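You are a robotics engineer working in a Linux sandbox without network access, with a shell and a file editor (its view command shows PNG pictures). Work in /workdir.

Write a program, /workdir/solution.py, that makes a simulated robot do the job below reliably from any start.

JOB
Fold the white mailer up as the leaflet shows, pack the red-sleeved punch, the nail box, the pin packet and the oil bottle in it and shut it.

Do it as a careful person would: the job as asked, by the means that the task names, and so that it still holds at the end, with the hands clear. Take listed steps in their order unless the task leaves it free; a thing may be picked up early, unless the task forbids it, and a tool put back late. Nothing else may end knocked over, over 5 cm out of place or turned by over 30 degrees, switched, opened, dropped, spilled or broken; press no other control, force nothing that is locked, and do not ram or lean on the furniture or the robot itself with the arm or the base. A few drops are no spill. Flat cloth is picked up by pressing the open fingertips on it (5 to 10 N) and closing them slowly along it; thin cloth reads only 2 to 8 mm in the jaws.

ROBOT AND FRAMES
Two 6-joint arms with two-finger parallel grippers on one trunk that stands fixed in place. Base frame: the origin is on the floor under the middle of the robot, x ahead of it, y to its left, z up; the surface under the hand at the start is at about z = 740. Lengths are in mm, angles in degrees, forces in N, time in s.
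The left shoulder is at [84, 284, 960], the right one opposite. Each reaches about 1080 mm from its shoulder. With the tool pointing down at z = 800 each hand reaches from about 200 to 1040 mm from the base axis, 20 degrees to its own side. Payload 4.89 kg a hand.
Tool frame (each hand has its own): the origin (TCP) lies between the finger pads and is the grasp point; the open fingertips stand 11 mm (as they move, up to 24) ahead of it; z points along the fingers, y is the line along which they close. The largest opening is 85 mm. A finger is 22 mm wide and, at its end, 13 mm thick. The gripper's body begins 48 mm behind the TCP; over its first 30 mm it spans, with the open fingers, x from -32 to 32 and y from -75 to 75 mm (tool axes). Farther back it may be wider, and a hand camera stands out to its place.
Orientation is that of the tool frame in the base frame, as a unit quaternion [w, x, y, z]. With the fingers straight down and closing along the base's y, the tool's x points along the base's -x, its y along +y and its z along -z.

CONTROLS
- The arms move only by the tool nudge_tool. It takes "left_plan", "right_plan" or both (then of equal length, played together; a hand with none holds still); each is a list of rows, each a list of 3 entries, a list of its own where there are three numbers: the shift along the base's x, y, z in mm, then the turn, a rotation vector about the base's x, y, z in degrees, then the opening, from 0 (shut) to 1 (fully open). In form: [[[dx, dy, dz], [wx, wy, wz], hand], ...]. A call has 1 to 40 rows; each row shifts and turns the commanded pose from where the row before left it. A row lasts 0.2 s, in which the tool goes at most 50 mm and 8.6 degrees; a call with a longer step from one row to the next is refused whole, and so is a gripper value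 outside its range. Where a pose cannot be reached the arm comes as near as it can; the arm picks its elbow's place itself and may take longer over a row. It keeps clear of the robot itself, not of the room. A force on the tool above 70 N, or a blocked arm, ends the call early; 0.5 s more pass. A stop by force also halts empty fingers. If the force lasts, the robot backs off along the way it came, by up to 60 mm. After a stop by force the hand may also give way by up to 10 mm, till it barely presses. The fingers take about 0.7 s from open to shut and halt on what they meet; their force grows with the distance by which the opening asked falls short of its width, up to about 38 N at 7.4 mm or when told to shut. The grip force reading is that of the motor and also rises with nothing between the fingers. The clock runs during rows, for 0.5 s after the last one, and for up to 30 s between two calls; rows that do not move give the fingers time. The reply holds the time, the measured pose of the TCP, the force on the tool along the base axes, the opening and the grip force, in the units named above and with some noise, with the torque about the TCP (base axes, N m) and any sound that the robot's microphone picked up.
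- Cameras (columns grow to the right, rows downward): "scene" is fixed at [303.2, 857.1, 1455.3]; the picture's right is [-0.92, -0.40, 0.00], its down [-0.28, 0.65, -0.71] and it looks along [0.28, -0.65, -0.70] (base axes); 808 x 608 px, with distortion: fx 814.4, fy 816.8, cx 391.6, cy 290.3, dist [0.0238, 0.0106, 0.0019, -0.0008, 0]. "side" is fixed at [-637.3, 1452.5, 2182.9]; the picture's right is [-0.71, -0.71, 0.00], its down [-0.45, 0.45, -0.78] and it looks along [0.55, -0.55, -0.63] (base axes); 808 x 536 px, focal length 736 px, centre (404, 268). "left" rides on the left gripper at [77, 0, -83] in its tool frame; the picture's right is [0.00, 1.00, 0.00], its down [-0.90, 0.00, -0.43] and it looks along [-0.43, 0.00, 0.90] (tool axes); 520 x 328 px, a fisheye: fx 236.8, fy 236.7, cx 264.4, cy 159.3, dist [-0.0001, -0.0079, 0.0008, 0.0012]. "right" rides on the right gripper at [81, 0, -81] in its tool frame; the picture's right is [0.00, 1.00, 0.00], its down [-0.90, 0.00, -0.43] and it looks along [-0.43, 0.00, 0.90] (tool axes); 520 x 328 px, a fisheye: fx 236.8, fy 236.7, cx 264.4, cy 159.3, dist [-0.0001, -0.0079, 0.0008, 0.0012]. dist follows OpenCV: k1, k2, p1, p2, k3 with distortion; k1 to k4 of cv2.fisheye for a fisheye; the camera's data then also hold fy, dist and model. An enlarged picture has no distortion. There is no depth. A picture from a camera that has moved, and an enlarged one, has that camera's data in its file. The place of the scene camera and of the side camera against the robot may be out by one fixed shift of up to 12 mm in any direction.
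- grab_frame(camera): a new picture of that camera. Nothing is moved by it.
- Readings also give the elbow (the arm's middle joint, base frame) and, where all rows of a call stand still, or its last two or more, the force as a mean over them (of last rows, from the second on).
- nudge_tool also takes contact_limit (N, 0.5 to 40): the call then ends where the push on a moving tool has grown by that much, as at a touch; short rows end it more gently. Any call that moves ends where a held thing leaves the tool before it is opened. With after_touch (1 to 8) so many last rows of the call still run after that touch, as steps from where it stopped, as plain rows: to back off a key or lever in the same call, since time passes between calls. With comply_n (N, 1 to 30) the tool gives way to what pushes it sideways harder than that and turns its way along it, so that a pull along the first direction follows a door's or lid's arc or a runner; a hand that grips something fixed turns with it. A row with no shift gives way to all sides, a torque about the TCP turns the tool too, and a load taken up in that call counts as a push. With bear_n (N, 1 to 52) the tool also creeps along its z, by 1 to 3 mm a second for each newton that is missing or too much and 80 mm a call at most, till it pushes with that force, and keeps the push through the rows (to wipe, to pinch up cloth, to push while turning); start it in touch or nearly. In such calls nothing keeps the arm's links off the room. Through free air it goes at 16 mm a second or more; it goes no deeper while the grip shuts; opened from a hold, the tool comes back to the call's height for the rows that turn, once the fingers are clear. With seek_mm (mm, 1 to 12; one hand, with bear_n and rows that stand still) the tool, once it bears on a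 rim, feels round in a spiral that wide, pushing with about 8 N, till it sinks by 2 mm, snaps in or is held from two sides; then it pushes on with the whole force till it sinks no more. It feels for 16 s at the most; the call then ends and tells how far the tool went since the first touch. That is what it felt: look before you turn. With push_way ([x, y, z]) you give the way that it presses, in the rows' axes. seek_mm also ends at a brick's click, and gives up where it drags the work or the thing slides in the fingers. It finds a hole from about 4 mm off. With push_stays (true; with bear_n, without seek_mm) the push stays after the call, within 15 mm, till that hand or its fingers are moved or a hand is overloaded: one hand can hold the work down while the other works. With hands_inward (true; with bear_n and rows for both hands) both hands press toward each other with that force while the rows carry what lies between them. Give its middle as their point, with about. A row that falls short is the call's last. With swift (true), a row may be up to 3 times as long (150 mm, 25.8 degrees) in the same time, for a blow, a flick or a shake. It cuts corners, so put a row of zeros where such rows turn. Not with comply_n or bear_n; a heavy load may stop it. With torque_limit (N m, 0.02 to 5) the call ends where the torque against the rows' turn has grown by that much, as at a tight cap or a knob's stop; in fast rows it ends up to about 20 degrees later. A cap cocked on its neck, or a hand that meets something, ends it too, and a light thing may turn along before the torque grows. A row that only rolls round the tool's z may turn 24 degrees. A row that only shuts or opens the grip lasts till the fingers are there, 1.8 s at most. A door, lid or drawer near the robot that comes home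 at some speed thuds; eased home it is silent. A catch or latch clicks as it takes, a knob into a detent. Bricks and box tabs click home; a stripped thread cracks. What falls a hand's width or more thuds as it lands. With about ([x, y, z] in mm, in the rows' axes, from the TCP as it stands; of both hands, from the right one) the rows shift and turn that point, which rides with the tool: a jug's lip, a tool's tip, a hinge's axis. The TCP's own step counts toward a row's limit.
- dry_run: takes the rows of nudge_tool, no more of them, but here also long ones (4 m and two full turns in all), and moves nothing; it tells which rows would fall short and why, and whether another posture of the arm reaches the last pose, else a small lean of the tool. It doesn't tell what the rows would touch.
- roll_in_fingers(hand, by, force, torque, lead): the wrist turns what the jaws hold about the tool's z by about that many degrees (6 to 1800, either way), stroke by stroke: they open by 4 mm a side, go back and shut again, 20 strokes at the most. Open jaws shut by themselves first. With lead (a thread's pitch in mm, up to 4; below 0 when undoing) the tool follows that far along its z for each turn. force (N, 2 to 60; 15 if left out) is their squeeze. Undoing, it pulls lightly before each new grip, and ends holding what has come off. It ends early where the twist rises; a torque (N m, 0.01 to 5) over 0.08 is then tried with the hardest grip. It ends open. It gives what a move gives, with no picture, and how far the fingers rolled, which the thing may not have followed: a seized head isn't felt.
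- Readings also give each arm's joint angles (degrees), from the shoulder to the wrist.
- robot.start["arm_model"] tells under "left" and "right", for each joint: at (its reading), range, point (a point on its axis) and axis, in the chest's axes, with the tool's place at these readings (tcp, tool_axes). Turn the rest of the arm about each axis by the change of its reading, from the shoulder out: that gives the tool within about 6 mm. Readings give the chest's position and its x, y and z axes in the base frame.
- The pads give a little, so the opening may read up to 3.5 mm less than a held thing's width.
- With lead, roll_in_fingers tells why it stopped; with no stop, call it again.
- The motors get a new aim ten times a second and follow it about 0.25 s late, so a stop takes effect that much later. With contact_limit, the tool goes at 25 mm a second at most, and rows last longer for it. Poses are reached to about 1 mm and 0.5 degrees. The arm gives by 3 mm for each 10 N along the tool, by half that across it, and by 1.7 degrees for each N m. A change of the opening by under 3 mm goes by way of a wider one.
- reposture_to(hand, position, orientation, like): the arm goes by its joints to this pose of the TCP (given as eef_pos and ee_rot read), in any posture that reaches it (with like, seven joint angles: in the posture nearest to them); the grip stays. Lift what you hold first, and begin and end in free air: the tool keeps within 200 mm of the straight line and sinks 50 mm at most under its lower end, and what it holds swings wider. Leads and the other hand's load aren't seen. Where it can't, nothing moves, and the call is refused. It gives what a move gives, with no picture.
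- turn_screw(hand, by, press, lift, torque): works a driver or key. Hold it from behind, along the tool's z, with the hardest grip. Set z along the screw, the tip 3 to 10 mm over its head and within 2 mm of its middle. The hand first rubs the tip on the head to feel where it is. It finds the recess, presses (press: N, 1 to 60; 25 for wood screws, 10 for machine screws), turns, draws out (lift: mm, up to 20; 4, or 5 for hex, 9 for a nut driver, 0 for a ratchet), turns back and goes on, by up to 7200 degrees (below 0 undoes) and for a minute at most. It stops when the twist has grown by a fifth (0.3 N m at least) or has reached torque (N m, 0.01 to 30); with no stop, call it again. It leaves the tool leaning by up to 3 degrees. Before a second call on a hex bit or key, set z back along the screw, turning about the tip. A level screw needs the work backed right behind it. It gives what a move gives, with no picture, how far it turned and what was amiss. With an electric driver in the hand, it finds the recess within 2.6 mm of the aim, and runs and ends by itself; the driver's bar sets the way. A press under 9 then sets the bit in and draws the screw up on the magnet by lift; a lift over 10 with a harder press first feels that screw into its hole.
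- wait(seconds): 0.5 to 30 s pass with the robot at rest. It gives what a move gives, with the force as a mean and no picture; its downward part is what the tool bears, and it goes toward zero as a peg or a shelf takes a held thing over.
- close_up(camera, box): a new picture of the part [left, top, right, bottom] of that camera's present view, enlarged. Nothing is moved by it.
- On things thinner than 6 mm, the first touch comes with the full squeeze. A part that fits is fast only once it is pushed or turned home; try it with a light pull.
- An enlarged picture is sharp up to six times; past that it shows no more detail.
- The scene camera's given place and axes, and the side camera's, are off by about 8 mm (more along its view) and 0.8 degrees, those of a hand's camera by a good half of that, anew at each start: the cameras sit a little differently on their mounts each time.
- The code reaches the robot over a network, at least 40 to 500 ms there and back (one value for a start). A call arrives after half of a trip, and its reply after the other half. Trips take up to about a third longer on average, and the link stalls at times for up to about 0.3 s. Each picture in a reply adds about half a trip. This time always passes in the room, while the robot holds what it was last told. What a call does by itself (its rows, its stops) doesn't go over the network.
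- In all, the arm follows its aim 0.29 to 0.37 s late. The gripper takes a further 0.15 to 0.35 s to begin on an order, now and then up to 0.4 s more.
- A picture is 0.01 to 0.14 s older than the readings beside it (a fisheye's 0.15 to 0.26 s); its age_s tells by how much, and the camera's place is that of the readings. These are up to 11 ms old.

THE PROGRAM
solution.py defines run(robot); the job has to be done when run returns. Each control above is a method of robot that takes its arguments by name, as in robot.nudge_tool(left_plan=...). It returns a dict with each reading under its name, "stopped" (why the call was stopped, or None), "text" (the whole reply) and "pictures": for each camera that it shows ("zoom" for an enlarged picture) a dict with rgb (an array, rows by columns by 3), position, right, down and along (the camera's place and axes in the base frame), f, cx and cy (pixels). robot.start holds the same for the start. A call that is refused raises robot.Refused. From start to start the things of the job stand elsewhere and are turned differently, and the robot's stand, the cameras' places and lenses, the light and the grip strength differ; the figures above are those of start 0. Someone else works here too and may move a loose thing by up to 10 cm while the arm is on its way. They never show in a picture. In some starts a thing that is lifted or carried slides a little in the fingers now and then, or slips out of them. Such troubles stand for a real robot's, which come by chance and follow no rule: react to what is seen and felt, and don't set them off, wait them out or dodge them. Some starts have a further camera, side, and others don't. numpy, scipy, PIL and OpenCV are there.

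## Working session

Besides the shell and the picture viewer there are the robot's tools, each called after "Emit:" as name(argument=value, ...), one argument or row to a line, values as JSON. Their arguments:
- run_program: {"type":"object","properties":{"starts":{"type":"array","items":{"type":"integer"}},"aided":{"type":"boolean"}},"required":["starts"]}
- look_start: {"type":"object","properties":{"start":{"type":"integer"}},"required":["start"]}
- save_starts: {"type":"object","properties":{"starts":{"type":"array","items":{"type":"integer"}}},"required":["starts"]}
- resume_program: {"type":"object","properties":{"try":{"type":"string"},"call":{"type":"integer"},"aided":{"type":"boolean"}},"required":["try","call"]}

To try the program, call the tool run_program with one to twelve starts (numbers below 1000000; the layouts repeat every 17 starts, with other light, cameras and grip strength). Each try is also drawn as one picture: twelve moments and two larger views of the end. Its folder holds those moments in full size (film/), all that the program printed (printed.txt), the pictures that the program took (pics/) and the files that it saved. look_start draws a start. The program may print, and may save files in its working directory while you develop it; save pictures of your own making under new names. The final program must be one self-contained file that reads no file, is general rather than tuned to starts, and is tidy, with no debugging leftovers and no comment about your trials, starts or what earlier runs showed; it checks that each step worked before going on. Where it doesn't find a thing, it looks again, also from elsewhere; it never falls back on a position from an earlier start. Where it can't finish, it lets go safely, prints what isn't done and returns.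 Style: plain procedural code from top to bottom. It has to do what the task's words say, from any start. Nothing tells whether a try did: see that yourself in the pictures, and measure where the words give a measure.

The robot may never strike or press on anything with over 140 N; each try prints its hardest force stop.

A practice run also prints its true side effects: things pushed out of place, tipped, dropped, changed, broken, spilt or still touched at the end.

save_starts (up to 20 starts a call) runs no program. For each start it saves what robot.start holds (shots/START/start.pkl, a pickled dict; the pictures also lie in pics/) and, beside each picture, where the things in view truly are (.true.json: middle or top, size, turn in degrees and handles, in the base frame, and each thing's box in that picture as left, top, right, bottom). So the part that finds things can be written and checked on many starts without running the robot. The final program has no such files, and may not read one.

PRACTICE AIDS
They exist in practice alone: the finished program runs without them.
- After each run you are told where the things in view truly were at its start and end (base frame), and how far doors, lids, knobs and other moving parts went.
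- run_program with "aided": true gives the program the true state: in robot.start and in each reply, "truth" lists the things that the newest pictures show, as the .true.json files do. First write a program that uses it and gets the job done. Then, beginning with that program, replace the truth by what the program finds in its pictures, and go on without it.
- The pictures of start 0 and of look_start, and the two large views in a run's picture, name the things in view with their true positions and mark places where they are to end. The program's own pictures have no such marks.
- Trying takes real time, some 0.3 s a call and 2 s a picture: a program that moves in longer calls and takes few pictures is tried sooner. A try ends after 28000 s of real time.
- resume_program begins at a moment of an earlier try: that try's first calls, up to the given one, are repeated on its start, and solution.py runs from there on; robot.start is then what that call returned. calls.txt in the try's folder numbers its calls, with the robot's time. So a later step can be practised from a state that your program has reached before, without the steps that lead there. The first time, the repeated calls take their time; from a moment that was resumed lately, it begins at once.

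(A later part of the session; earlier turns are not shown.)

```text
truly, parts that move: white mailer tuck flap turns from 90 (shut) to 0 (open) degrees: -0 at the start, -0 to -0 on the way, -0 at the end; white mailer left inner wall turns from 90 (shut) to 0 (open) degrees: 0 at the start, 0 to 0 on the way, 0 at the end; white mailer left wall top turns from 90 (shut) to 0 (open) degrees: 0 at the start, 0 to 0 on the way, 0 at the end; white mailer left outer wall turns from 90 (shut) to 0 (open) degrees: -0 at the start, -0 to -0 on the way, -0 at the end; white mailer left front ear turns from 90 (shut) to 0 (open) degrees: -0 at the start, -0 to -0 on the way, -0 at the end; white mailer left back ear turns from 90 (shut) to 0 (open) degrees: 0 at the start, 0 to 0 on the way, 0 at the end; white mailer lid turns from 90 (shut) to 0 (open) degrees: -0 at the start, -0 to -0 on the way, -0 at the end; white mailer left lid wing turns from 90 (shut) to 0 (open) degrees: 0 at the start, 0 to 0 on the way, 0 at the end
The mailer is folded, packed and shut.

start 91: the program ran to its end; ended at 792 s after 270 calls; force stops 0; side effects: none; picture: runs/116_start91/film.png
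truly, at the start (base frame, mm): white mailer middle [721.0, 20.0, 741.0], turned 53.0 degrees; red-sleeved punch middle [632.0, -284.0, 762.0], turned -137.0 degrees; white mailer inside top [718.0, 23.0, 743.0], turned 53.0 degrees; nail box middle [631.0, 357.0, 751.0], turned -156.0 degrees; pin packet middle [772.0, 376.0, 749.0], turned 119.0 degrees; oil bottle middle [527.0, 281.0, 749.0], turned -168.0 degrees; white mailer left inner wall middle [598.0, -145.0, 741.0], turned to 0.0 degrees (shut 90.0, open 0.0); white mailer left wall top middle [618.0, -118.0, 741.0], turned to 0.0 degrees (shut 90.0, open 0.0); white mailer left outer wall middle [638.0, -91.0, 741.0], turned to -0.0 degrees (shut 90.0, open 0.0); white mailer left front ear middle [713.0, -137.0, 741.0], turned to -0.0 degrees (shut 90.0, open 0.0); punch rest middle [633.0, -285.0, 745.0], turned -137.0 degrees; white mailer left back ear middle [572.0, -32.0, 741.0], turned to 0.0 degrees (shut 90.0, open 0.0); white mailer front wall middle [793.0, -33.0, 741.0], turned to 0.0 degrees (shut 90.0, open 0.0); white mailer left lid wing middle [507.0, 32.0, 741.0], turned to 0.0 degrees (shut 90.0, open 0.0); white mailer back wall middle [650.0, 74.0, 741.0], turned to -0.0 degrees (shut 90.0, open 0.0); white mailer right lid wing middle [650.0, 223.0, 741.0], turned to 0.0 degrees (shut 90.0, open 0.0)
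truly, at the end (base frame, mm): white mailer middle [594.0, 30.0, 741.0], turned -91.0 degrees; red-sleeved punch middle [556.0, 21.0, 759.0], turned -91.0 degrees; white mailer inside top [598.0, 30.0, 743.0], turned -91.0 degrees; nail box middle [613.0, 95.0, 754.0], turned 178.0 degrees; pin packet middle [615.0, 44.0, 752.0], turned 179.0 degrees; oil bottle middle [610.0, -13.0, 752.0], turned 179.0 degrees; white mailer left wall top middle [596.0, 135.0, 802.0], turned to 93.7 degrees (shut 90.0, open 0.0); white mailer right wall top middle [591.0, -75.0, 802.0], turned to 93.8 degrees (shut 90.0, open 0.0); white mailer left front ear middle [561.0, 136.0, 773.0], turned to 89.5 degrees (shut 90.0, open 0.0); white mailer left lid wing middle [596.0, 127.0, 778.0], turned to 89.0 degrees (shut 90.0, open 0.0); white mailer right front ear middle [556.0, -74.0, 773.0], turned to 89.5 degrees (shut 90.0, open 0.0); white mailer right lid wing middle [591.0, -68.0, 778.0], turned to 89.0 degrees (shut 90.0, open 0.0); white mailer left outer wall middle [596.0, 138.0, 772.0], turned to 89.6 degrees (shut 90.0, open 0.0); white mailer right outer wall middle [591.0, -79.0, 772.0], turned to 89.6 degrees (shut 90.0, open 0.0); white mailer left inner wall middle [596.0, 131.0, 772.0], turned to 85.6 degrees (shut 90.0, open 0.0); white mailer right inner wall middle [591.0, -72.0, 772.0], turned to 85.5 degrees (shut 90.0, open 0.0)
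truly, parts that move: white mailer left inner wall turns from 90 (shut) to 0 (open) degrees: 0 at the start, 0 to 0 on the way, 0 at the end; white mailer left wall top turns from 90 (shut) to 0 (open) degrees: 0 at the start, 0 to 0 on the way, -0 at the end; white mailer left outer wall turns from 90 (shut) to 0 (open) degrees: -0 at the start, -0 to -0 on the way, 0 at the end; white mailer left front ear turns from 90 (shut) to 0 (open) degrees: -0 at the start, -0 to -0 on the way, 0 at the end; white mailer left back ear turns from 90 (shut) to 0 (open) degrees: 0 at the start, 0 to 0 on the way, 0 at the end; white mailer front wall turns from 90 (shut) to 0 (open) degrees: 0 at the start, 0 to 0 on the way, 0 at the end; white mailer left lid wing turns from 90 (shut) to 0 (open) degrees: 0 at the start, 0 to 0 on the way, 0 at the end; white mailer back wall turns from 90 (shut) to 0 (open) degrees: -0 at the start, -0 to -0 on the way, 0 at the end
The mailer is folded, packed and shut.

start 92: the program ran to its end; ended at 1005 s after 327 calls; force stops 0; side effects: none; picture: runs/116_start92/film.png
truly, at the start (base frame, mm): white mailer middle [716.0, -136.0, 750.0], turned -27.0 degrees; red-sleeved punch middle [681.0, -409.0, 762.0], turned -45.0 degrees; white mailer inside top [718.0, -132.0, 751.0], turned -27.0 degrees; nail box middle [522.0, 158.0, 751.0], turned 0.0 degrees; pin packet middle [633.0, 157.0, 749.0], turned -138.0 degrees; oil bottle middle [448.0, 82.0, 749.0], turned 87.0 degrees; punch rest middle [682.0, -408.0, 745.0], turned -45.0 degrees; white mailer right front ear middle [793.0, -273.0, 758.0], turned to -0.0 degrees (shut 90.0, open 0.0); white mailer front wall middle [676.0, -215.0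, 750.0], turned to 0.0 degrees (shut 90.0, open 0.0); white mailer left lid wing middle [689.0, 77.0, 742.0], turned to 3.5 degrees (shut 90.0, open 0.0); leaflet middle [861.0, 359.0, 873.0], turned -89.0 degrees; white mailer right outer wall middle [840.0, -198.0, 758.0], turned to -1.3 degrees (shut 90.0, open 0.0); white mailer left back ear middle [638.0, 2.0, 742.0], turned to 3.1 degrees (shut 90.0, open 0.0); white mailer right wall top middle [870.0, -213.0, 760.0], turned to -0.0 degrees (shut 90.0, open 0.0); white mailer right inner wall middle [900.0, -228.0, 761.0], turned to -0.0 degrees (shut 90.0, open 0.0); white mailer tuck flap middle [833.0, 98.0, 749.0], turned to 2.7 degrees (shut 90.0, open 0.0)
truly, at the end (base frame, mm): white mailer middle [592.0, 33.0, 741.0], turned -92.0 degrees; red-sleeved punch middle [555.0, 35.0, 759.0], turned 88.0 degrees; white mailer inside top [596.0, 33.0, 743.0], turned -92.0 degrees; nail box middle [611.0, 101.0, 754.0], turned -1.0 degrees; pin packet middle [618.0, 46.0, 752.0], turned 176.0 degrees; oil bottle middle [609.0, -7.0, 752.0], turned -2.0 degrees; white mailer back wall middle [650.0, 31.0, 772.0], turned to 91.3 degrees (shut 90.0, open 0.0); white mailer lid middle [592.0, 33.0, 800.0], turned to 91.0 degrees (shut 90.0, open 0.0); white mailer left back ear middle [627.0, 137.0, 770.0], turned to 89.5 degrees (shut 90.0, open 0.0); white mailer left wall top middle [594.0, 138.0, 802.0], turned to 90.7 degrees (shut 90.0, open 0.0); white mailer right back ear middle [621.0, -73.0, 770.0], turned to 89.5 degrees (shut 90.0, open 0.0); white mailer right wall top middle [589.0, -72.0, 802.0], turned to 94.8 degrees (shut 90.0, open 0.0); white mailer left lid wing middle [595.0, 130.0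, 778.0], turned to 89.0 degrees (shut 90.0, open 0.0); white mailer left inner wall middle [594.0, 134.0, 772.0], turned to 88.7 degrees (shut 90.0, open 0.0); white mailer left outer wall middle [595.0, 141.0, 772.0], turned to 89.5 degrees (shut 90.0, open 0.0); white mailer right lid wing middle [589.0, -65.0, 778.0], turned to 88.3 degrees (shut 90.0, open 0.0)
truly, parts that move: white mailer right front ear turns from 90 (shut) to 0 (open) degrees: -0 at the start, -0 to -0 on the way, -0 at the end; white mailer front wall turns from 90 (shut) to 0 (open) degrees: 0 at the start, 0 to 0 on the way, 0 at the end; white mailer left lid wing turns from 90 (shut) to 0 (open) degrees: 3.5 at the start, 3.5 to 3.5 on the way, 3.5 at the end; white mailer right outer wall turns from 90 (shut) to 0 (open) degrees: -1.3 at the start, -1.3 to -1.3 on the way, -1.3 at the end; white mailer left back ear turns from 90 (shut) to 0 (open) degrees: 3.1 at the start, 3.1 to 3.1 on the way, 3.1 at the end; white mailer right wall top turns from 90 (shut) to 0 (open) degrees: -0 at the start, -0 to -0 on the way, -0 at the end; white mailer right inner wall turns from 90 (shut) to 0 (open) degrees: -0 at the start, -0 to -0 on the way, -0 at the end; white mailer tuck flap turns from 90 (shut) to 0 (open) degrees: 2.7 at the start, 2.7 to 2.7 on the way, 2.7 at the end
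The mailer is folded, packed and shut.

start 93: the program ran to its end; ended at 1013 s after 322 calls; force stops 0; side effects: none; picture: runs/116_start93/film.png
truly, at the start (base frame, mm): white mailer middle [770.0, -105.0, 742.0], turned -43.0 degrees; red-sleeved punch middle [691.0, -367.0, 762.0], turned -76.0 degrees; white mailer inside top [773.0, -102.0, 743.0], turned -43.0 degrees; nail box middle [575.0, 331.0, 751.0], turned 53.0 degrees; pin packet middle [575.0, 185.0, 749.0], turned 125.0 degrees; oil bottle middle [680.0, 143.0, 749.0], turned -89.0 degrees; punch rest middle [692.0, -367.0, 745.0], turned -76.0 degrees; white mailer front wall middle [709.0, -170.0, 742.0], turned to 0.0 degrees (shut 90.0, open 0.0); white mailer right front ear middle [805.0, -259.0, 742.0], turned to 0.0 degrees (shut 90.0, open 0.0); white mailer left front ear middle [614.0, -79.0, 742.0], turned to -0.0 degrees (shut 90.0, open 0.0); white mailer left inner wall middle [620.0, 37.0, 742.0], turned to -0.0 degrees (shut 90.0, open 0.0); white mailer right outer wall middle [871.0, -200.0, 742.0], turned to 0.0 degrees (shut 90.0, open 0.0); white mailer right wall top middle [896.0, -224.0, 742.0], turned to -0.0 degrees (shut 90.0, open 0.0); white mailer left wall top middle [644.0, 14.0, 742.0], turned to -0.0 degrees (shut 90.0, open 0.0); white mailer right inner wall middle [920.0, -246.0, 742.0], turned to -0.0 degrees (shut 90.0, open 0.0); white mailer left back ear middle [735.0, 49.0, 743.0], turned to 0.0 degrees (shut 90.0, open 0.0)
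truly, at the end (base frame, mm): white mailer middle [597.0, -12.0, 741.0], turned -90.0 degrees; red-sleeved punch middle [558.0, -13.0, 758.0], turned 90.0 degrees; white mailer inside top [601.0, -12.0, 743.0], turned -90.0 degrees; nail box middle [609.0, 51.0, 754.0], turned 0.0 degrees; pin packet middle [620.0, 1.0, 752.0], turned 174.0 degrees; oil bottle middle [610.0, -54.0, 752.0], turned 0.0 degrees; white mailer left wall top middle [597.0, 93.0, 802.0], turned to 93.7 degrees (shut 90.0, open 0.0); white mailer right wall top middle [597.0, -117.0, 802.0], turned to 93.8 degrees (shut 90.0, open 0.0); white mailer left front ear middle [562.0, 93.0, 773.0], turned to 89.5 degrees (shut 90.0, open 0.0); white mailer right front ear middle [561.0, -117.0, 773.0], turned to 89.5 degrees (shut 90.0, open 0.0); white mailer left lid wing middle [597.0, 86.0, 778.0], turned to 89.0 degrees (shut 90.0, open 0.0); white mailer right lid wing middle [597.0, -109.0, 778.0], turned to 89.0 degrees (shut 90.0, open 0.0); white mailer left outer wall middle [597.0, 97.0, 772.0], turned to 89.6 degrees (shut 90.0, open 0.0); white mailer right outer wall middle [597.0, -120.0, 772.0], turned to 89.6 degrees (shut 90.0, open 0.0); white mailer left inner wall middle [597.0, 90.0, 772.0], turned to 85.6 degrees (shut 90.0, open 0.0); white mailer right inner wall middle [597.0, -113.0, 772.0], turned to 85.5 degrees (shut 90.0, open 0.0)
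truly, parts that move: white mailer front wall turns from 90 (shut) to 0 (open) degrees: 0 at the start, 0 to 0 on the way, 0 at the end; white mailer right front ear turns from 90 (shut) to 0 (open) degrees: 0 at the start, 0 to 0 on the way, 0 at the end; white mailer left front ear turns from 90 (shut) to 0 (open) degrees: -0 at the start, -0 to -0 on the way, -0 at the end; white mailer left inner wall turns from 90 (shut) to 0 (open) degrees: -0 at the start, -0 to -0 on the way, -0 at the end; white mailer right outer wall turns from 90 (shut) to 0 (open) degrees: 0 at the start, 0 to 0 on the way, 0 at the end; white mailer right wall top turns from 90 (shut) to 0 (open) degrees: -0 at the start, -0 to -0 on the way, -0 at the end; white mailer left wall top turns from 90 (shut) to 0 (open) degrees: -0 at the start, -0 to -0 on the way, -0 at the end; white mailer right inner wall turns from 90 (shut) to 0 (open) degrees: -0 at the start, -0 to -0 on the way, -0 at the end
shift_thing: the left hand missed the pin packet
The mailer is folded, packed and shut.

start 94: the program ran to its end; ended at 843 s after 282 calls; force stops 0; side effects: none; picture: runs/116_start94/film.png
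truly, at the start (base frame, mm): white mailer middle [771.0, -9.0, 741.0], turned 92.0 degrees; red-sleeved punch middle [738.0, -389.0, 762.0], turned 136.0 degrees; white mailer inside top [767.0, -9.0, 743.0], turned 92.0 degrees; nail box middle [563.0, 348.0, 751.0], turned 82.0 degrees; pin packet middle [558.0, 196.0, 749.0], turned -115.0 degrees; oil bottle middle [663.0, 365.0, 749.0], turned -120.0 degrees; white mailer left back ear middle [687.0, -143.0, 741.0], turned to 0.0 degrees (shut 90.0, open 0.0); white mailer left inner wall middle [778.0, -215.0, 741.0], turned to 0.0 degrees (shut 90.0, open 0.0); white mailer left lid wing middle [597.0, -135.0, 741.0], turned to 0.0 degrees (shut 90.0, open 0.0); white mailer left wall top middle [777.0, -182.0, 741.0], turned to 0.0 degrees (shut 90.0, open 0.0); white mailer left outer wall middle [776.0, -148.0, 741.0], turned to -0.0 degrees (shut 90.0, open 0.0); punch rest middle [737.0, -390.0, 745.0], turned 136.0 degrees; leaflet middle [933.0, 441.0, 873.0], turned -90.0 degrees; white mailer left front ear middle [864.0, -137.0, 741.0], turned to -0.0 degrees (shut 90.0, open 0.0); white mailer back wall middle [681.0, -12.0, 741.0], turned to -0.0 degrees (shut 90.0, open 0.0); white mailer lid middle [593.0, -15.0, 741.0], turned to -0.0 degrees (shut 90.0, open 0.0)
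truly, at the end (base frame, mm): white mailer middle [588.0, -23.0, 741.0], turned -93.0 degrees; red-sleeved punch middle [554.0, -28.0, 759.0], turned -93.0 degrees; white mailer inside top [592.0, -24.0, 743.0], turned -93.0 degrees; nail box middle [609.0, 39.0, 754.0], turned -3.0 degrees; pin packet middle [613.0, -8.0, 752.0], turned 177.0 degrees; oil bottle middle [605.0, -64.0, 752.0], turned 179.0 degrees; white mailer right wall top middle [582.0, -129.0, 802.0], turned to 91.6 degrees (shut 90.0, open 0.0); white mailer left wall top middle [594.0, 82.0, 803.0], turned to 89.2 degrees (shut 90.0, open 0.0); white mailer left front ear middle [559.0, 84.0, 773.0], turned to 89.5 degrees (shut 90.0, open 0.0); white mailer left lid wing middle [594.0, 74.0, 778.0], turned to 89.0 degrees (shut 90.0, open 0.0); white mailer right lid wing middle [583.0, -121.0, 778.0], turned to 89.0 degrees (shut 90.0, open 0.0); white mailer right front ear middle [547.0, -126.0, 773.0], turned to 89.5 degrees (shut 90.0, open 0.0); white mailer right outer wall middle [582.0, -132.0, 772.0], turned to 89.5 degrees (shut 90.0, open 0.0); white mailer left outer wall middle [595.0, 85.0, 772.0], turned to 89.5 degrees (shut 90.0, open 0.0); white mailer left inner wall middle [594.0, 78.0, 773.0], turned to 90.1 degrees (shut 90.0, open 0.0); white mailer right inner wall middle [582.0, -125.0, 772.0], turned to 87.7 degrees (shut 90.0, open 0.0)
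truly, parts that move: white mailer left back ear turns from 90 (shut) to 0 (open) degrees: 0 at the start, 0 to 0 on the way, 0 at the end; white mailer left inner wall turns from 90 (shut) to 0 (open) degrees: 0 at the start, 0 to 0 on the way, 0 at the end; white mailer left lid wing turns from 90 (shut) to 0 (open) degrees: 0 at the start, 0 to 0 on the way, 0 at the end; white mailer left wall top turns from 90 (shut) to 0 (open) degrees: 0 at the start, 0 to 0 on the way, -0 at the end; white mailer left outer wall turns from 90 (shut) to 0 (open) degrees: -0 at the start, -0 to -0 on the way, 0 at the end; white mailer left front ear turns from 90 (shut) to 0 (open) degrees: -0 at the start, -0 to -0 on the way, -0 at the end; white mailer back wall turns from 90 (shut) to 0 (open) degrees: -0 at the start, -0 to -0 on the way, 0 at the end; white mailer lid turns from 90 (shut) to 0 (open) degrees: -0 at the start, -0 to -0 on the way, 0 at the end
start_walls: the left hand lost its hold
fetch: the left hand lost its hold
The mailer is folded, packed and shut.

start 95: the program ran to its end; ended at 1282 s after 385 calls; force stops 0; side effects: none; picture: runs/116_start95/film.png
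truly, at the start (base frame, mm): white mailer middle [650.0, -16.0, 743.0], turned -44.0 degrees; red-sleeved punch middle [500.0, -309.0, 762.0], turned 8.0 degrees; white mailer inside top [652.0, -13.0, 745.0], turned -44.0 degrees; nail box middle [463.0, 291.0, 751.0], turned 98.0 degrees; pin packet middle [528.0, 397.0, 749.0], turned -179.0 degrees; oil bottle middle [644.0, 333.0, 749.0], turned -32.0 degrees; white mailer right front ear middle [682.0, -171.0, 745.0], turned to -0.0 degrees (shut 90.0, open 0.0); white mailer front wall middle [587.0, -80.0, 743.0], turned to 0.1 degrees (shut 90.0, open 0.0); white mailer right outer wall middle [749.0, -113.0, 744.0], turned to -1.5 degrees (shut 90.0, open 0.0); white mailer right wall top middle [773.0, -137.0, 744.0], turned to -0.5 degrees (shut 90.0, open 0.0); punch rest middle [500.0, -308.0, 745.0], turned 8.0 degrees; white mailer right inner wall middle [797.0, -160.0, 743.0], turned to -0.1 degrees (shut 90.0, open 0.0); white mailer left inner wall middle [502.0, 128.0, 742.0], turned to 0.1 degrees (shut 90.0, open 0.0); white mailer left back ear middle [618.0, 138.0, 742.0], turned to 0.7 degrees (shut 90.0, open 0.0); white mailer left lid wing middle [689.0, 195.0, 743.0], turned to -0.0 degrees (shut 90.0, open 0.0); white mailer left wall top middle [526.0, 104.0, 742.0], turned to 0.1 degrees (shut 90.0, open 0.0)
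truly, at the end (base frame, mm): white mailer middle [593.0, 32.0, 741.0], turned -90.0 degrees; red-sleeved punch middle [559.0, 35.0, 759.0], turned 89.0 degrees; white mailer inside top [597.0, 32.0, 743.0], turned -90.0 degrees; nail box middle [609.0, 96.0, 754.0], turned 180.0 degrees; pin packet middle [618.0, 46.0, 752.0], turned 176.0 degrees; oil bottle middle [613.0, -9.0, 752.0], turned 0.0 degrees; white mailer back wall middle [652.0, 32.0, 772.0], turned to 91.3 degrees (shut 90.0, open 0.0); white mailer lid middle [594.0, 32.0, 800.0], turned to 91.0 degrees (shut 90.0, open 0.0); white mailer left back ear middle [626.0, 137.0, 770.0], turned to 89.5 degrees (shut 90.0, open 0.0); white mailer left wall top middle [594.0, 137.0, 803.0], turned to 89.7 degrees (shut 90.0, open 0.0); white mailer left lid wing middle [594.0, 130.0, 778.0], turned to 89.0 degrees (shut 90.0, open 0.0); white mailer left inner wall middle [594.0, 134.0, 773.0], turned to 89.6 degrees (shut 90.0, open 0.0); white mailer left outer wall middle [594.0, 141.0, 772.0], turned to 89.5 degrees (shut 90.0, open 0.0); white mailer right back ear middle [625.0, -73.0, 770.0], turned to 89.5 degrees (shut 90.0, open 0.0); white mailer right wall top middle [593.0, -73.0, 802.0], turned to 91.9 degrees (shut 90.0, open 0.0); white mailer right inner wall middle [593.0, -69.0, 772.0], turned to 87.4 degrees (shut 90.0, open 0.0)
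truly, parts that move: white mailer right front ear turns from 90 (shut) to 0 (open) degrees: -0 at the start, -0 to -0 on the way, -0 at the end; white mailer front wall turns from 90 (shut) to 0 (open) degrees: 0.1 at the start, 0.1 to 0.1 on the way, 0.1 at the end; white mailer right outer wall turns from 90 (shut) to 0 (open) degrees: -1.5 at the start, -1.5 to -1.5 on the way, -1.5 at the end; white mailer right wall top turns from 90 (shut) to 0 (open) degrees: -0.5 at the start, -0.5 to -0.5 on the way, -0.5 at the end; white mailer right inner wall turns from 90 (shut) to 0 (open) degrees: -0.1 at the start, -0.1 to -0.1 on the way, -0.1 at the end; white mailer left inner wall turns from 90 (shut) to 0 (open) degrees: 0.1 at the start, 0.1 to 0.1 on the way, 0.1 at the end; white mailer left back ear turns from 90 (shut) to 0 (open) degrees: 0.7 at the start, 0.7 to 0.7 on the way, 0.7 at the end; white mailer left lid wing turns from 90 (shut) to 0 (open) degrees: -0 at the start, -0 to -0 on the way, -0 at the end
fetch: the right hand lost its hold
The mailer is folded, packed and shut.

start 96: the program ran to its end; ended at 942 s after 285 calls; force stops 0; side effects: none; picture: runs/116_start96/film.png
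truly, at the start (base frame, mm): white mailer middle [475.0, -44.0, 741.0], turned -97.0 degrees; red-sleeved punch middle [605.0, -391.0, 762.0], turned -13.0 degrees; white mailer inside top [479.0, -44.0, 743.0], turned -97.0 degrees; nail box middle [427.0, 222.0, 751.0], turned -10.0 degrees; pin packet middle [646.0, 170.0, 749.0], turned -161.0 degrees; oil bottle middle [475.0, 308.0, 749.0], turned 102.0 degrees; leaflet middle [830.0, 364.0, 873.0], turned -89.0 degrees; white mailer right back ear middle [546.0, -185.0, 741.0], turned to 0.0 degrees (shut 90.0, open 0.0); white mailer right outer wall middle [458.0, -182.0, 741.0], turned to -0.0 degrees (shut 90.0, open 0.0); white mailer right lid wing middle [637.0, -184.0, 741.0], turned to 0.0 degrees (shut 90.0, open 0.0); white mailer back wall middle [564.0, -55.0, 741.0], turned to -0.0 degrees (shut 90.0, open 0.0); white mailer right wall top middle [454.0, -215.0, 741.0], turned to 0.0 degrees (shut 90.0, open 0.0); white mailer right inner wall middle [450.0, -248.0, 741.0], turned to 0.0 degrees (shut 90.0, open 0.0); white mailer lid middle [651.0, -65.0, 741.0], turned to -0.0 degrees (shut 90.0, open 0.0); white mailer right front ear middle [371.0, -163.0, 742.0], turned to -0.0 degrees (shut 90.0, open 0.0); white mailer front wall middle [386.0, -33.0, 741.0], turned to -0.0 degrees (shut 90.0, open 0.0)
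truly, at the end (base frame, mm): white mailer middle [595.0, 30.0, 741.0], turned -92.0 degrees; red-sleeved punch middle [556.0, 32.0, 758.0], turned 88.0 degrees; white mailer inside top [599.0, 30.0, 743.0], turned -92.0 degrees; nail box middle [612.0, 94.0, 754.0], turned 177.0 degrees; pin packet middle [614.0, 45.0, 752.0], turned 178.0 degrees; oil bottle middle [608.0, -11.0, 752.0], turned 177.0 degrees; white mailer left wall top middle [599.0, 135.0, 802.0], turned to 92.5 degrees (shut 90.0, open 0.0); white mailer right wall top middle [591.0, -75.0, 802.0], turned to 92.2 degrees (shut 90.0, open 0.0); white mailer left front ear middle [564.0, 137.0, 773.0], turned to 89.5 degrees (shut 90.0, open 0.0); white mailer left lid wing middle [599.0, 128.0, 778.0], turned to 89.0 degrees (shut 90.0, open 0.0); white mailer right front ear middle [556.0, -73.0, 773.0], turned to 89.5 degrees (shut 90.0, open 0.0); white mailer right lid wing middle [591.0, -67.0, 778.0], turned to 89.0 degrees (shut 90.0, open 0.0); white mailer left outer wall middle [599.0, 139.0, 772.0], turned to 89.6 degrees (shut 90.0, open 0.0); white mailer right outer wall middle [591.0, -78.0, 772.0], turned to 89.6 degrees (shut 90.0, open 0.0); white mailer left inner wall middle [599.0, 132.0, 772.0], turned to 86.9 degrees (shut 90.0, open 0.0); white mailer right inner wall middle [591.0, -71.0, 772.0], turned to 87.1 degrees (shut 90.0, open 0.0)
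truly, parts that move: white mailer right back ear turns from 90 (shut) to 0 (open) degrees: 0 at the start, 0 to 0 on the way, 0 at the end; white mailer right outer wall turns from 90 (shut) to 0 (open) degrees: -0 at the start, -0 to -0 on the way, 0 at the end; white mailer right lid wing turns from 90 (shut) to 0 (open) degrees: 0 at the start, 0 to 0 on the way, 0 at the end; white mailer back wall turns from 90 (shut) to 0 (open) degrees: -0 at the start, -0 to -0 on the way, 0 at the end; white mailer right wall top turns from 90 (shut) to 0 (open) degrees: 0 at the start, 0 to 0 on the way, -0 at the end; white mailer right inner wall turns from 90 (shut) to 0 (open) degrees: 0 at the start, 0 to 0 on the way, -0 at the end; white mailer lid turns from 90 (shut) to 0 (open) degrees: -0 at the start, -0 to -0 on the way, -0 at the end; white mailer right front ear turns from 90 (shut) to 0 (open) degrees: -0 at the start, -0 to -0 on the way, -0 at the end
The mailer is folded, packed and shut.

start 97: the program ran to its end; ended at 882 s after 280 calls; force stops 0; side effects: none; picture: runs/116_start97/film.png
truly, at the start (base frame, mm): white mailer middle [706.0, -139.0, 741.0], turned 145.0 degrees; red-sleeved punch middle [604.0, -452.0, 762.0], turned -14.0 degrees; white mailer inside top [704.0, -142.0, 743.0], turned 145.0 degrees; nail box middle [468.0, 220.0, 751.0], turned 148.0 degrees; pin packet middle [640.0, 320.0, 749.0], turned -161.0 degrees; oil bottle middle [572.0, 220.0, 749.0], turned -25.0 degrees; white mailer tuck flap middle [556.0, -353.0, 741.0], turned to -0.0 degrees (shut 90.0, open 0.0); white mailer lid middle [604.0, -284.0, 741.0], turned to -0.0 degrees (shut 90.0, open 0.0); white mailer right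 lid wing middle [506.0, -216.0, 741.0], turned to 0.0 degrees (shut 90.0, open 0.0); white mailer left lid wing middle [702.0, -354.0, 741.0], turned to 0.0 degrees (shut 90.0, open 0.0); punch rest middle [605.0, -451.0, 745.0], turned -14.0 degrees; white mailer back wall middle [655.0, -212.0, 741.0], turned to -0.0 degrees (shut 90.0, open 0.0); leaflet middle [883.0, 281.0, 873.0], turned -90.0 degrees; white mailer right back ear middle [548.0, -136.0, 741.0], turned to 0.0 degrees (shut 90.0, open 0.0); white mailer left back ear middle [763.0, -286.0, 741.0], turned to 0.0 degrees (shut 90.0, open 0.0); white mailer right outer wall middle [592.0, -59.0, 741.0], turned to -0.0 degrees (shut 90.0, open 0.0)
truly, at the end (base frame, mm): white mailer middle [593.0, -6.0, 741.0], turned -91.0 degrees; red-sleeved punch middle [560.0, -5.0, 759.0], turned 87.0 degrees; white mailer inside top [597.0, -6.0, 743.0], turned -91.0 degrees; nail box middle [612.0, 59.0, 754.0], turned 179.0 degrees; pin packet middle [617.0, 9.0, 752.0], turned 176.0 degrees; oil bottle middle [612.0, -47.0, 752.0], turned 0.0 degrees; white mailer left wall top middle [594.0, 99.0, 802.0], turned to 93.7 degrees (shut 90.0, open 0.0); white mailer right wall top middle [592.0, -111.0, 802.0], turned to 93.8 degrees (shut 90.0, open 0.0); white mailer left front ear middle [559.0, 99.0, 773.0], turned to 89.5 degrees (shut 90.0, open 0.0); white mailer left lid wing middle [595.0, 91.0, 778.0], turned to 89.0 degrees (shut 90.0, open 0.0); white mailer left outer wall middle [594.0, 102.0, 772.0], turned to 89.6 degrees (shut 90.0, open 0.0); white mailer right front ear middle [557.0, -111.0, 773.0], turned to 89.5 degrees (shut 90.0, open 0.0); white mailer right lid wing middle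 [592.0, -104.0, 778.0], turned to 89.0 degrees (shut 90.0, open 0.0); white mailer left inner wall middle [594.0, 95.0, 772.0], turned to 85.6 degrees (shut 90.0, open 0.0); white mailer right outer wall middle [592.0, -115.0, 772.0], turned to 89.6 degrees (shut 90.0, open 0.0); white mailer right inner wall middle [592.0, -108.0, 772.0], turned to 85.5 degrees (shut 90.0, open 0.0)
truly, parts that move: white mailer tuck flap turns from 90 (shut) to 0 (open) degrees: -0 at the start, -0 to -0 on the way, -0 at the end; white mailer lid turns from 90 (shut) to 0 (open) degrees: -0 at the start, -0 to -0 on the way, -0 at the end; white mailer right lid wing turns from 90 (shut) to 0 (open) degrees: 0 at the start, 0 to 0 on the way, 0 at the end; white mailer left lid wing turns from 90 (shut) to 0 (open) degrees: 0 at the start, 0 to 0 on the way, 0 at the end; white mailer back wall turns from 90 (shut) to 0 (open) degrees: -0 at the start, -0 to -0 on the way, 0 at the end; white mailer right back ear turns from 90 (shut) to 0 (open) degrees: 0 at the start, 0 to 0 on the way, 0 at the end; white mailer left back ear turns from 90 (shut) to 0 (open) degrees: 0 at the start, 0 to 0 on the way, 0 at the end; white mailer right outer wall turns from 90 (shut) to 0 (open) degrees: -0 at the start, -0 to -0 on the way, 0 at the end
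The mailer is folded, packed and shut.

start 98: the program ran to its end; ended at 843 s after 297 calls; force stops 0; side effects: none; picture: runs/116_start98/film.png
truly, at the start (base frame, mm): white mailer middle [678.0, -26.0, 741.0], turned -70.0 degrees; red-sleeved punch middle [560.0, -279.0, 762.0], turned -135.0 degrees; white mailer inside top [682.0, -25.0, 743.0], turned -70.0 degrees; nail box middle [677.0, 343.0, 751.0], turned 31.0 degrees; pin packet middle [753.0, 247.0, 749.0], turned 126.0 degrees; oil bottle middle [860.0, 235.0, 749.0], turned 138.0 degrees; white mailer front wall middle [594.0, -57.0, 741.0], turned to 0.0 degrees (shut 90.0, open 0.0); white mailer right front ear middle [640.0, -179.0, 741.0], turned to -0.0 degrees (shut 90.0, open 0.0); punch rest middle [560.0, -279.0, 745.0], turned -135.0 degrees; white mailer left inner wall middle [607.0, 168.0, 741.0], turned to 0.0 degrees (shut 90.0, open 0.0); white mailer right outer wall middle [726.0, -156.0, 741.0], turned to -0.0 degrees (shut 90.0, open 0.0); white mailer right wall top middle [738.0, -188.0, 741.0], turned to 0.0 degrees (shut 90.0, open 0.0); white mailer left wall top middle [619.0, 136.0, 741.0], turned to 0.0 degrees (shut 90.0, open 0.0); white mailer left front ear middle [550.0, 67.0, 741.0], turned to -0.0 degrees (shut 90.0, open 0.0); white mailer right inner wall middle [749.0, -220.0, 741.0], turned to 0.0 degrees (shut 90.0, open 0.0); white mailer left outer wall middle [630.0, 105.0, 741.0], turned to -0.0 degrees (shut 90.0, open 0.0)
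truly, at the end (base frame, mm): white mailer middle [594.0, 29.0, 741.0], turned -91.0 degrees; white mailer inside top [598.0, 29.0, 743.0], turned -91.0 degrees; nail box middle [608.0, 94.0, 754.0], turned -1.0 degrees; pin packet middle [615.0, 44.0, 752.0], turned -180.0 degrees; oil bottle middle [610.0, -12.0, 752.0], turned 180.0 degrees; white mailer right wall top middle [592.0, -76.0, 802.0], turned to 94.9 degrees (shut 90.0, open 0.0); white mailer left wall top middle [595.0, 134.0, 802.0], turned to 93.8 degrees (shut 90.0, open 0.0); white mailer left front ear middle [560.0, 135.0, 773.0], turned to 89.5 degrees (shut 90.0, open 0.0); white mailer right front ear middle [557.0, -75.0, 773.0], turned to 89.5 degrees (shut 90.0, open 0.0); white mailer right lid wing middle [593.0, -69.0, 778.0], turned to 88.0 degrees (shut 90.0, open 0.0); white mailer left lid wing middle [595.0, 127.0, 778.0], turned to 89.0 degrees (shut 90.0, open 0.0); white mailer right outer wall middle [592.0, -79.0, 772.0], turned to 89.6 degrees (shut 90.0, open 0.0); white mailer left outer wall middle [595.0, 138.0, 772.0], turned to 89.6 degrees (shut 90.0, open 0.0); white mailer right inner wall middle [592.0, -73.0, 772.0], turned to 85.4 degrees (shut 90.0, open 0.0); white mailer left inner wall middle [595.0, 131.0, 772.0], turned to 85.6 degrees (shut 90.0, open 0.0); white mailer left back ear middle [628.0, 134.0, 770.0], turned to 89.5 degrees (shut 90.0, open 0.0)
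truly, parts that move: white mailer front wall turns from 90 (shut) to 0 (open) degrees: 0 at the start, 0 to 0 on the way, 0 at the end; white mailer right front ear turns from 90 (shut) to 0 (open) degrees: -0 at the start, -0 to -0 on the way, 0 at the end; white mailer left inner wall turns from 90 (shut) to 0 (open) degrees: 0 at the start, 0 to 0 on the way, 0 at the end; white mailer right outer wall turns from 90 (shut) to 0 (open) degrees: -0 at the start, -0 to -0 on the way, 0 at the end; white mailer right wall top turns from 90 (shut) to 0 (open) degrees: 0 at the start, 0 to 0 on the way, -0 at the end; white mailer left wall top turns from 90 (shut) to 0 (open) degrees: 0 at the start, 0 to 0 on the way, 0 at the end; white mailer left front ear turns from 90 (shut) to 0 (open) degrees: -0 at the start, -0 to -0 on the way, -0 at the end; white mailer right inner wall turns from 90 (shut) to 0 (open) degrees: 0 at the start, 0 to 0 on the way, -0 at the end
shift_thing: the left hand missed the nail box
The mailer is folded, packed and shut.

start 99: the program ran to its end; ended at 877 s after 304 calls; force stops 0; side effects: none; picture: runs/116_start99/film.png
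truly, at the start (base frame, mm): white mailer middle [602.0, 27.0, 741.0], turned -40.0 degrees; red-sleeved punch middle [613.0, -372.0, 762.0], turned -65.0 degrees; white mailer inside top [604.0, 31.0, 743.0], turned -40.0 degrees; nail box middle [410.0, 448.0, 751.0], turned -79.0 degrees; pin packet middle [527.0, 266.0, 749.0], turned 161.0 degrees; oil bottle middle [535.0, 406.0, 749.0], turned 92.0 degrees; white mailer front wall middle [544.0, -41.0, 741.0], turned to 0.0 degrees (shut 90.0, open 0.0); white mailer right front ear middle [645.0, -125.0, 741.0], turned to -0.0 degrees (shut 90.0, open 0.0); white mailer right outer wall middle [708.0, -62.0, 741.0], turned to -0.0 degrees (shut 90.0, open 0.0); white mailer right wall top middle [733.0, -84.0, 741.0], turned to 0.0 degrees (shut 90.0, open 0.0); white mailer left front ear middle [445.0, 45.0, 741.0], turned to -0.0 degrees (shut 90.0, open 0.0); white mailer left lid wing middle [626.0, 241.0, 741.0], turned to 0.0 degrees (shut 90.0, open 0.0); white mailer right inner wall middle [759.0, -106.0, 741.0], turned to 0.0 degrees (shut 90.0, open 0.0); white mailer left back ear middle [559.0, 180.0, 741.0], turned to 0.0 degrees (shut 90.0, open 0.0); white mailer back wall middle [660.0, 96.0, 741.0], turned to -0.0 degrees (shut 90.0, open 0.0); white mailer left outer wall middle [496.0, 117.0, 741.0], turned to -0.0 degrees (shut 90.0, open 0.0)
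truly, at the end (base frame, mm): white mailer middle [584.0, 47.0, 741.0], turned -91.0 degrees; red-sleeved punch middle [546.0, 49.0, 759.0], turned 89.0 degrees; white mailer inside top [588.0, 47.0, 743.0], turned -91.0 degrees; nail box middle [599.0, 110.0, 754.0], turned 179.0 degrees; pin packet middle [608.0, 61.0, 752.0], turned 173.0 degrees; oil bottle middle [599.0, 6.0, 752.0], turned 0.0 degrees; white mailer left wall top middle [586.0, 152.0, 802.0], turned to 93.6 degrees (shut 90.0, open 0.0); white mailer right wall top middle [581.0, -58.0, 802.0], turned to 94.9 degrees (shut 90.0, open 0.0); white mailer left front ear middle [551.0, 153.0, 773.0], turned to 89.5 degrees (shut 90.0, open 0.0); white mailer left lid wing middle [586.0, 144.0, 778.0], turned to 89.0 degrees (shut 90.0, open 0.0); white mailer right front ear middle [546.0, -58.0, 773.0], turned to 89.5 degrees (shut 90.0, open 0.0); white mailer right lid wing middle [582.0, -51.0, 778.0], turned to 88.0 degrees (shut 90.0, open 0.0); white mailer left outer wall middle [587.0, 155.0, 772.0], turned to 89.6 degrees (shut 90.0, open 0.0); white mailer right outer wall middle [581.0, -62.0, 772.0], turned to 89.6 degrees (shut 90.0, open 0.0); white mailer left inner wall middle [586.0, 148.0, 772.0], turned to 85.7 degrees (shut 90.0, open 0.0); white mailer right inner wall middle [581.0, -55.0, 772.0], turned to 85.4 degrees (shut 90.0, open 0.0)
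truly, parts that move: white mailer front wall turns from 90 (shut) to 0 (open) degrees: 0 at the start, 0 to 0 on the way, 0 at the end; white mailer right front ear turns from 90 (shut) to 0 (open) degrees: -0 at the start, -0 to -0 on the way, -0 at the end; white mailer right outer wall turns from 90 (shut) to 0 (open) degrees: -0 at the start, -0 to -0 on the way, -0 at the end; white mailer right wall top turns from 90 (shut) to 0 (open) degrees: 0 at the start, 0 to 0 on the way, 0 at the end; white mailer left front ear turns from 90 (shut) to 0 (open) degrees: -0 at the start, -0 to -0 on the way, 0 at the end; white mailer left lid wing turns from 90 (shut) to 0 (open) degrees: 0 at the start, 0 to 0 on the way, 0 at the end; white mailer right inner wall turns from 90 (shut) to 0 (open) degrees: 0 at the start, 0 to 0 on the way, 0 at the end; white mailer left back ear turns from 90 (shut) to 0 (open) degrees: 0 at the start, 0 to 0 on the way, 0 at the end
The mailer is folded, packed and shut.
```

```bash
cd /workdir; python3 tools/packed.py 116; cp v/s.png v/packed116.png; python3 tools/ends.py 116; cp v/s.png v/ends116.png; cat tools/ends.py tools/packed.py tools/blend.py
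```

```text
# last hand-camera pictures + last film frame of each run -> v/s.png
from PIL import Image, ImageDraw; import glob,sys
ds=sorted(glob.glob(f'runs/{sys.argv[1]}*'))
s=Image.new('RGB',(480*4,360*((len(ds)+3)//4)))
for i,d in enumerate(ds):
    im=Image.open(sorted(glob.glob(d+'/film/*.png'))[-1]).convert('RGB'); W,H=im.size
    im=im.resize((480,360),Image.LANCZOS) if len(sys.argv)>2 else im.crop((int(W*.40),int(H*.25),int(W*.78),int(H*.63))).resize((480,360),Image.BICUBIC)
    im=im.point(lambda v:255*(v/255)**0.75); ImageDraw.Draw(im).text((5,5),d[5:],fill='yellow'); s.paste(im,(480*(i%4),360*(i//4)))
s.save('v/s.png')
# the left-hand picture taken after the last thing was packed (third look from the end) -> v/s.png
from PIL import Image, ImageDraw; import glob,sys
ds=sorted(glob.glob(f'runs/{sys.argv[1]}*'))
s=Image.new('RGB',(400*4,300*((len(ds)+3)//4)))
for i,d in enumerate(ds):
    fs=sorted(glob.glob(d+'/pics/*right.png'),key=lambda f:int(f.split('/')[-1].split('_')[0]))
    im=Image.open(fs[-3]).convert('RGB').crop((270,70,510,250)).resize((400,300),Image.BICUBIC)
    ImageDraw.Draw(im).text((5,5),d[5:],fill='yellow'); s.paste(im,(400*(i%4),300*(i//4)))
s.save('v/s.png')
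# first frame (red channel) against last frame (cyan) -> v/s.png
from PIL import Image, ImageDraw; import glob,sys,numpy as np
ds=sorted(glob.glob(f'runs/{sys.argv[1]}*'))
s=Image.new('RGB',(480*4,360*((len(ds)+3)//4)))
for i,d in enumerate(ds):
    fs=sorted(glob.glob(d+'/film/*.png')); a,b=(Image.open(f).convert('L').resize((480,360),Image.LANCZOS) for f in (fs[0],fs[-1]))
    im=Image.merge('RGB',(a,b,b)); ImageDraw.Draw(im).text((5,5),d[5:],fill='yellow'); s.paste(im,(480*(i%4),360*(i//4)))
s.save('v/s.png')
```

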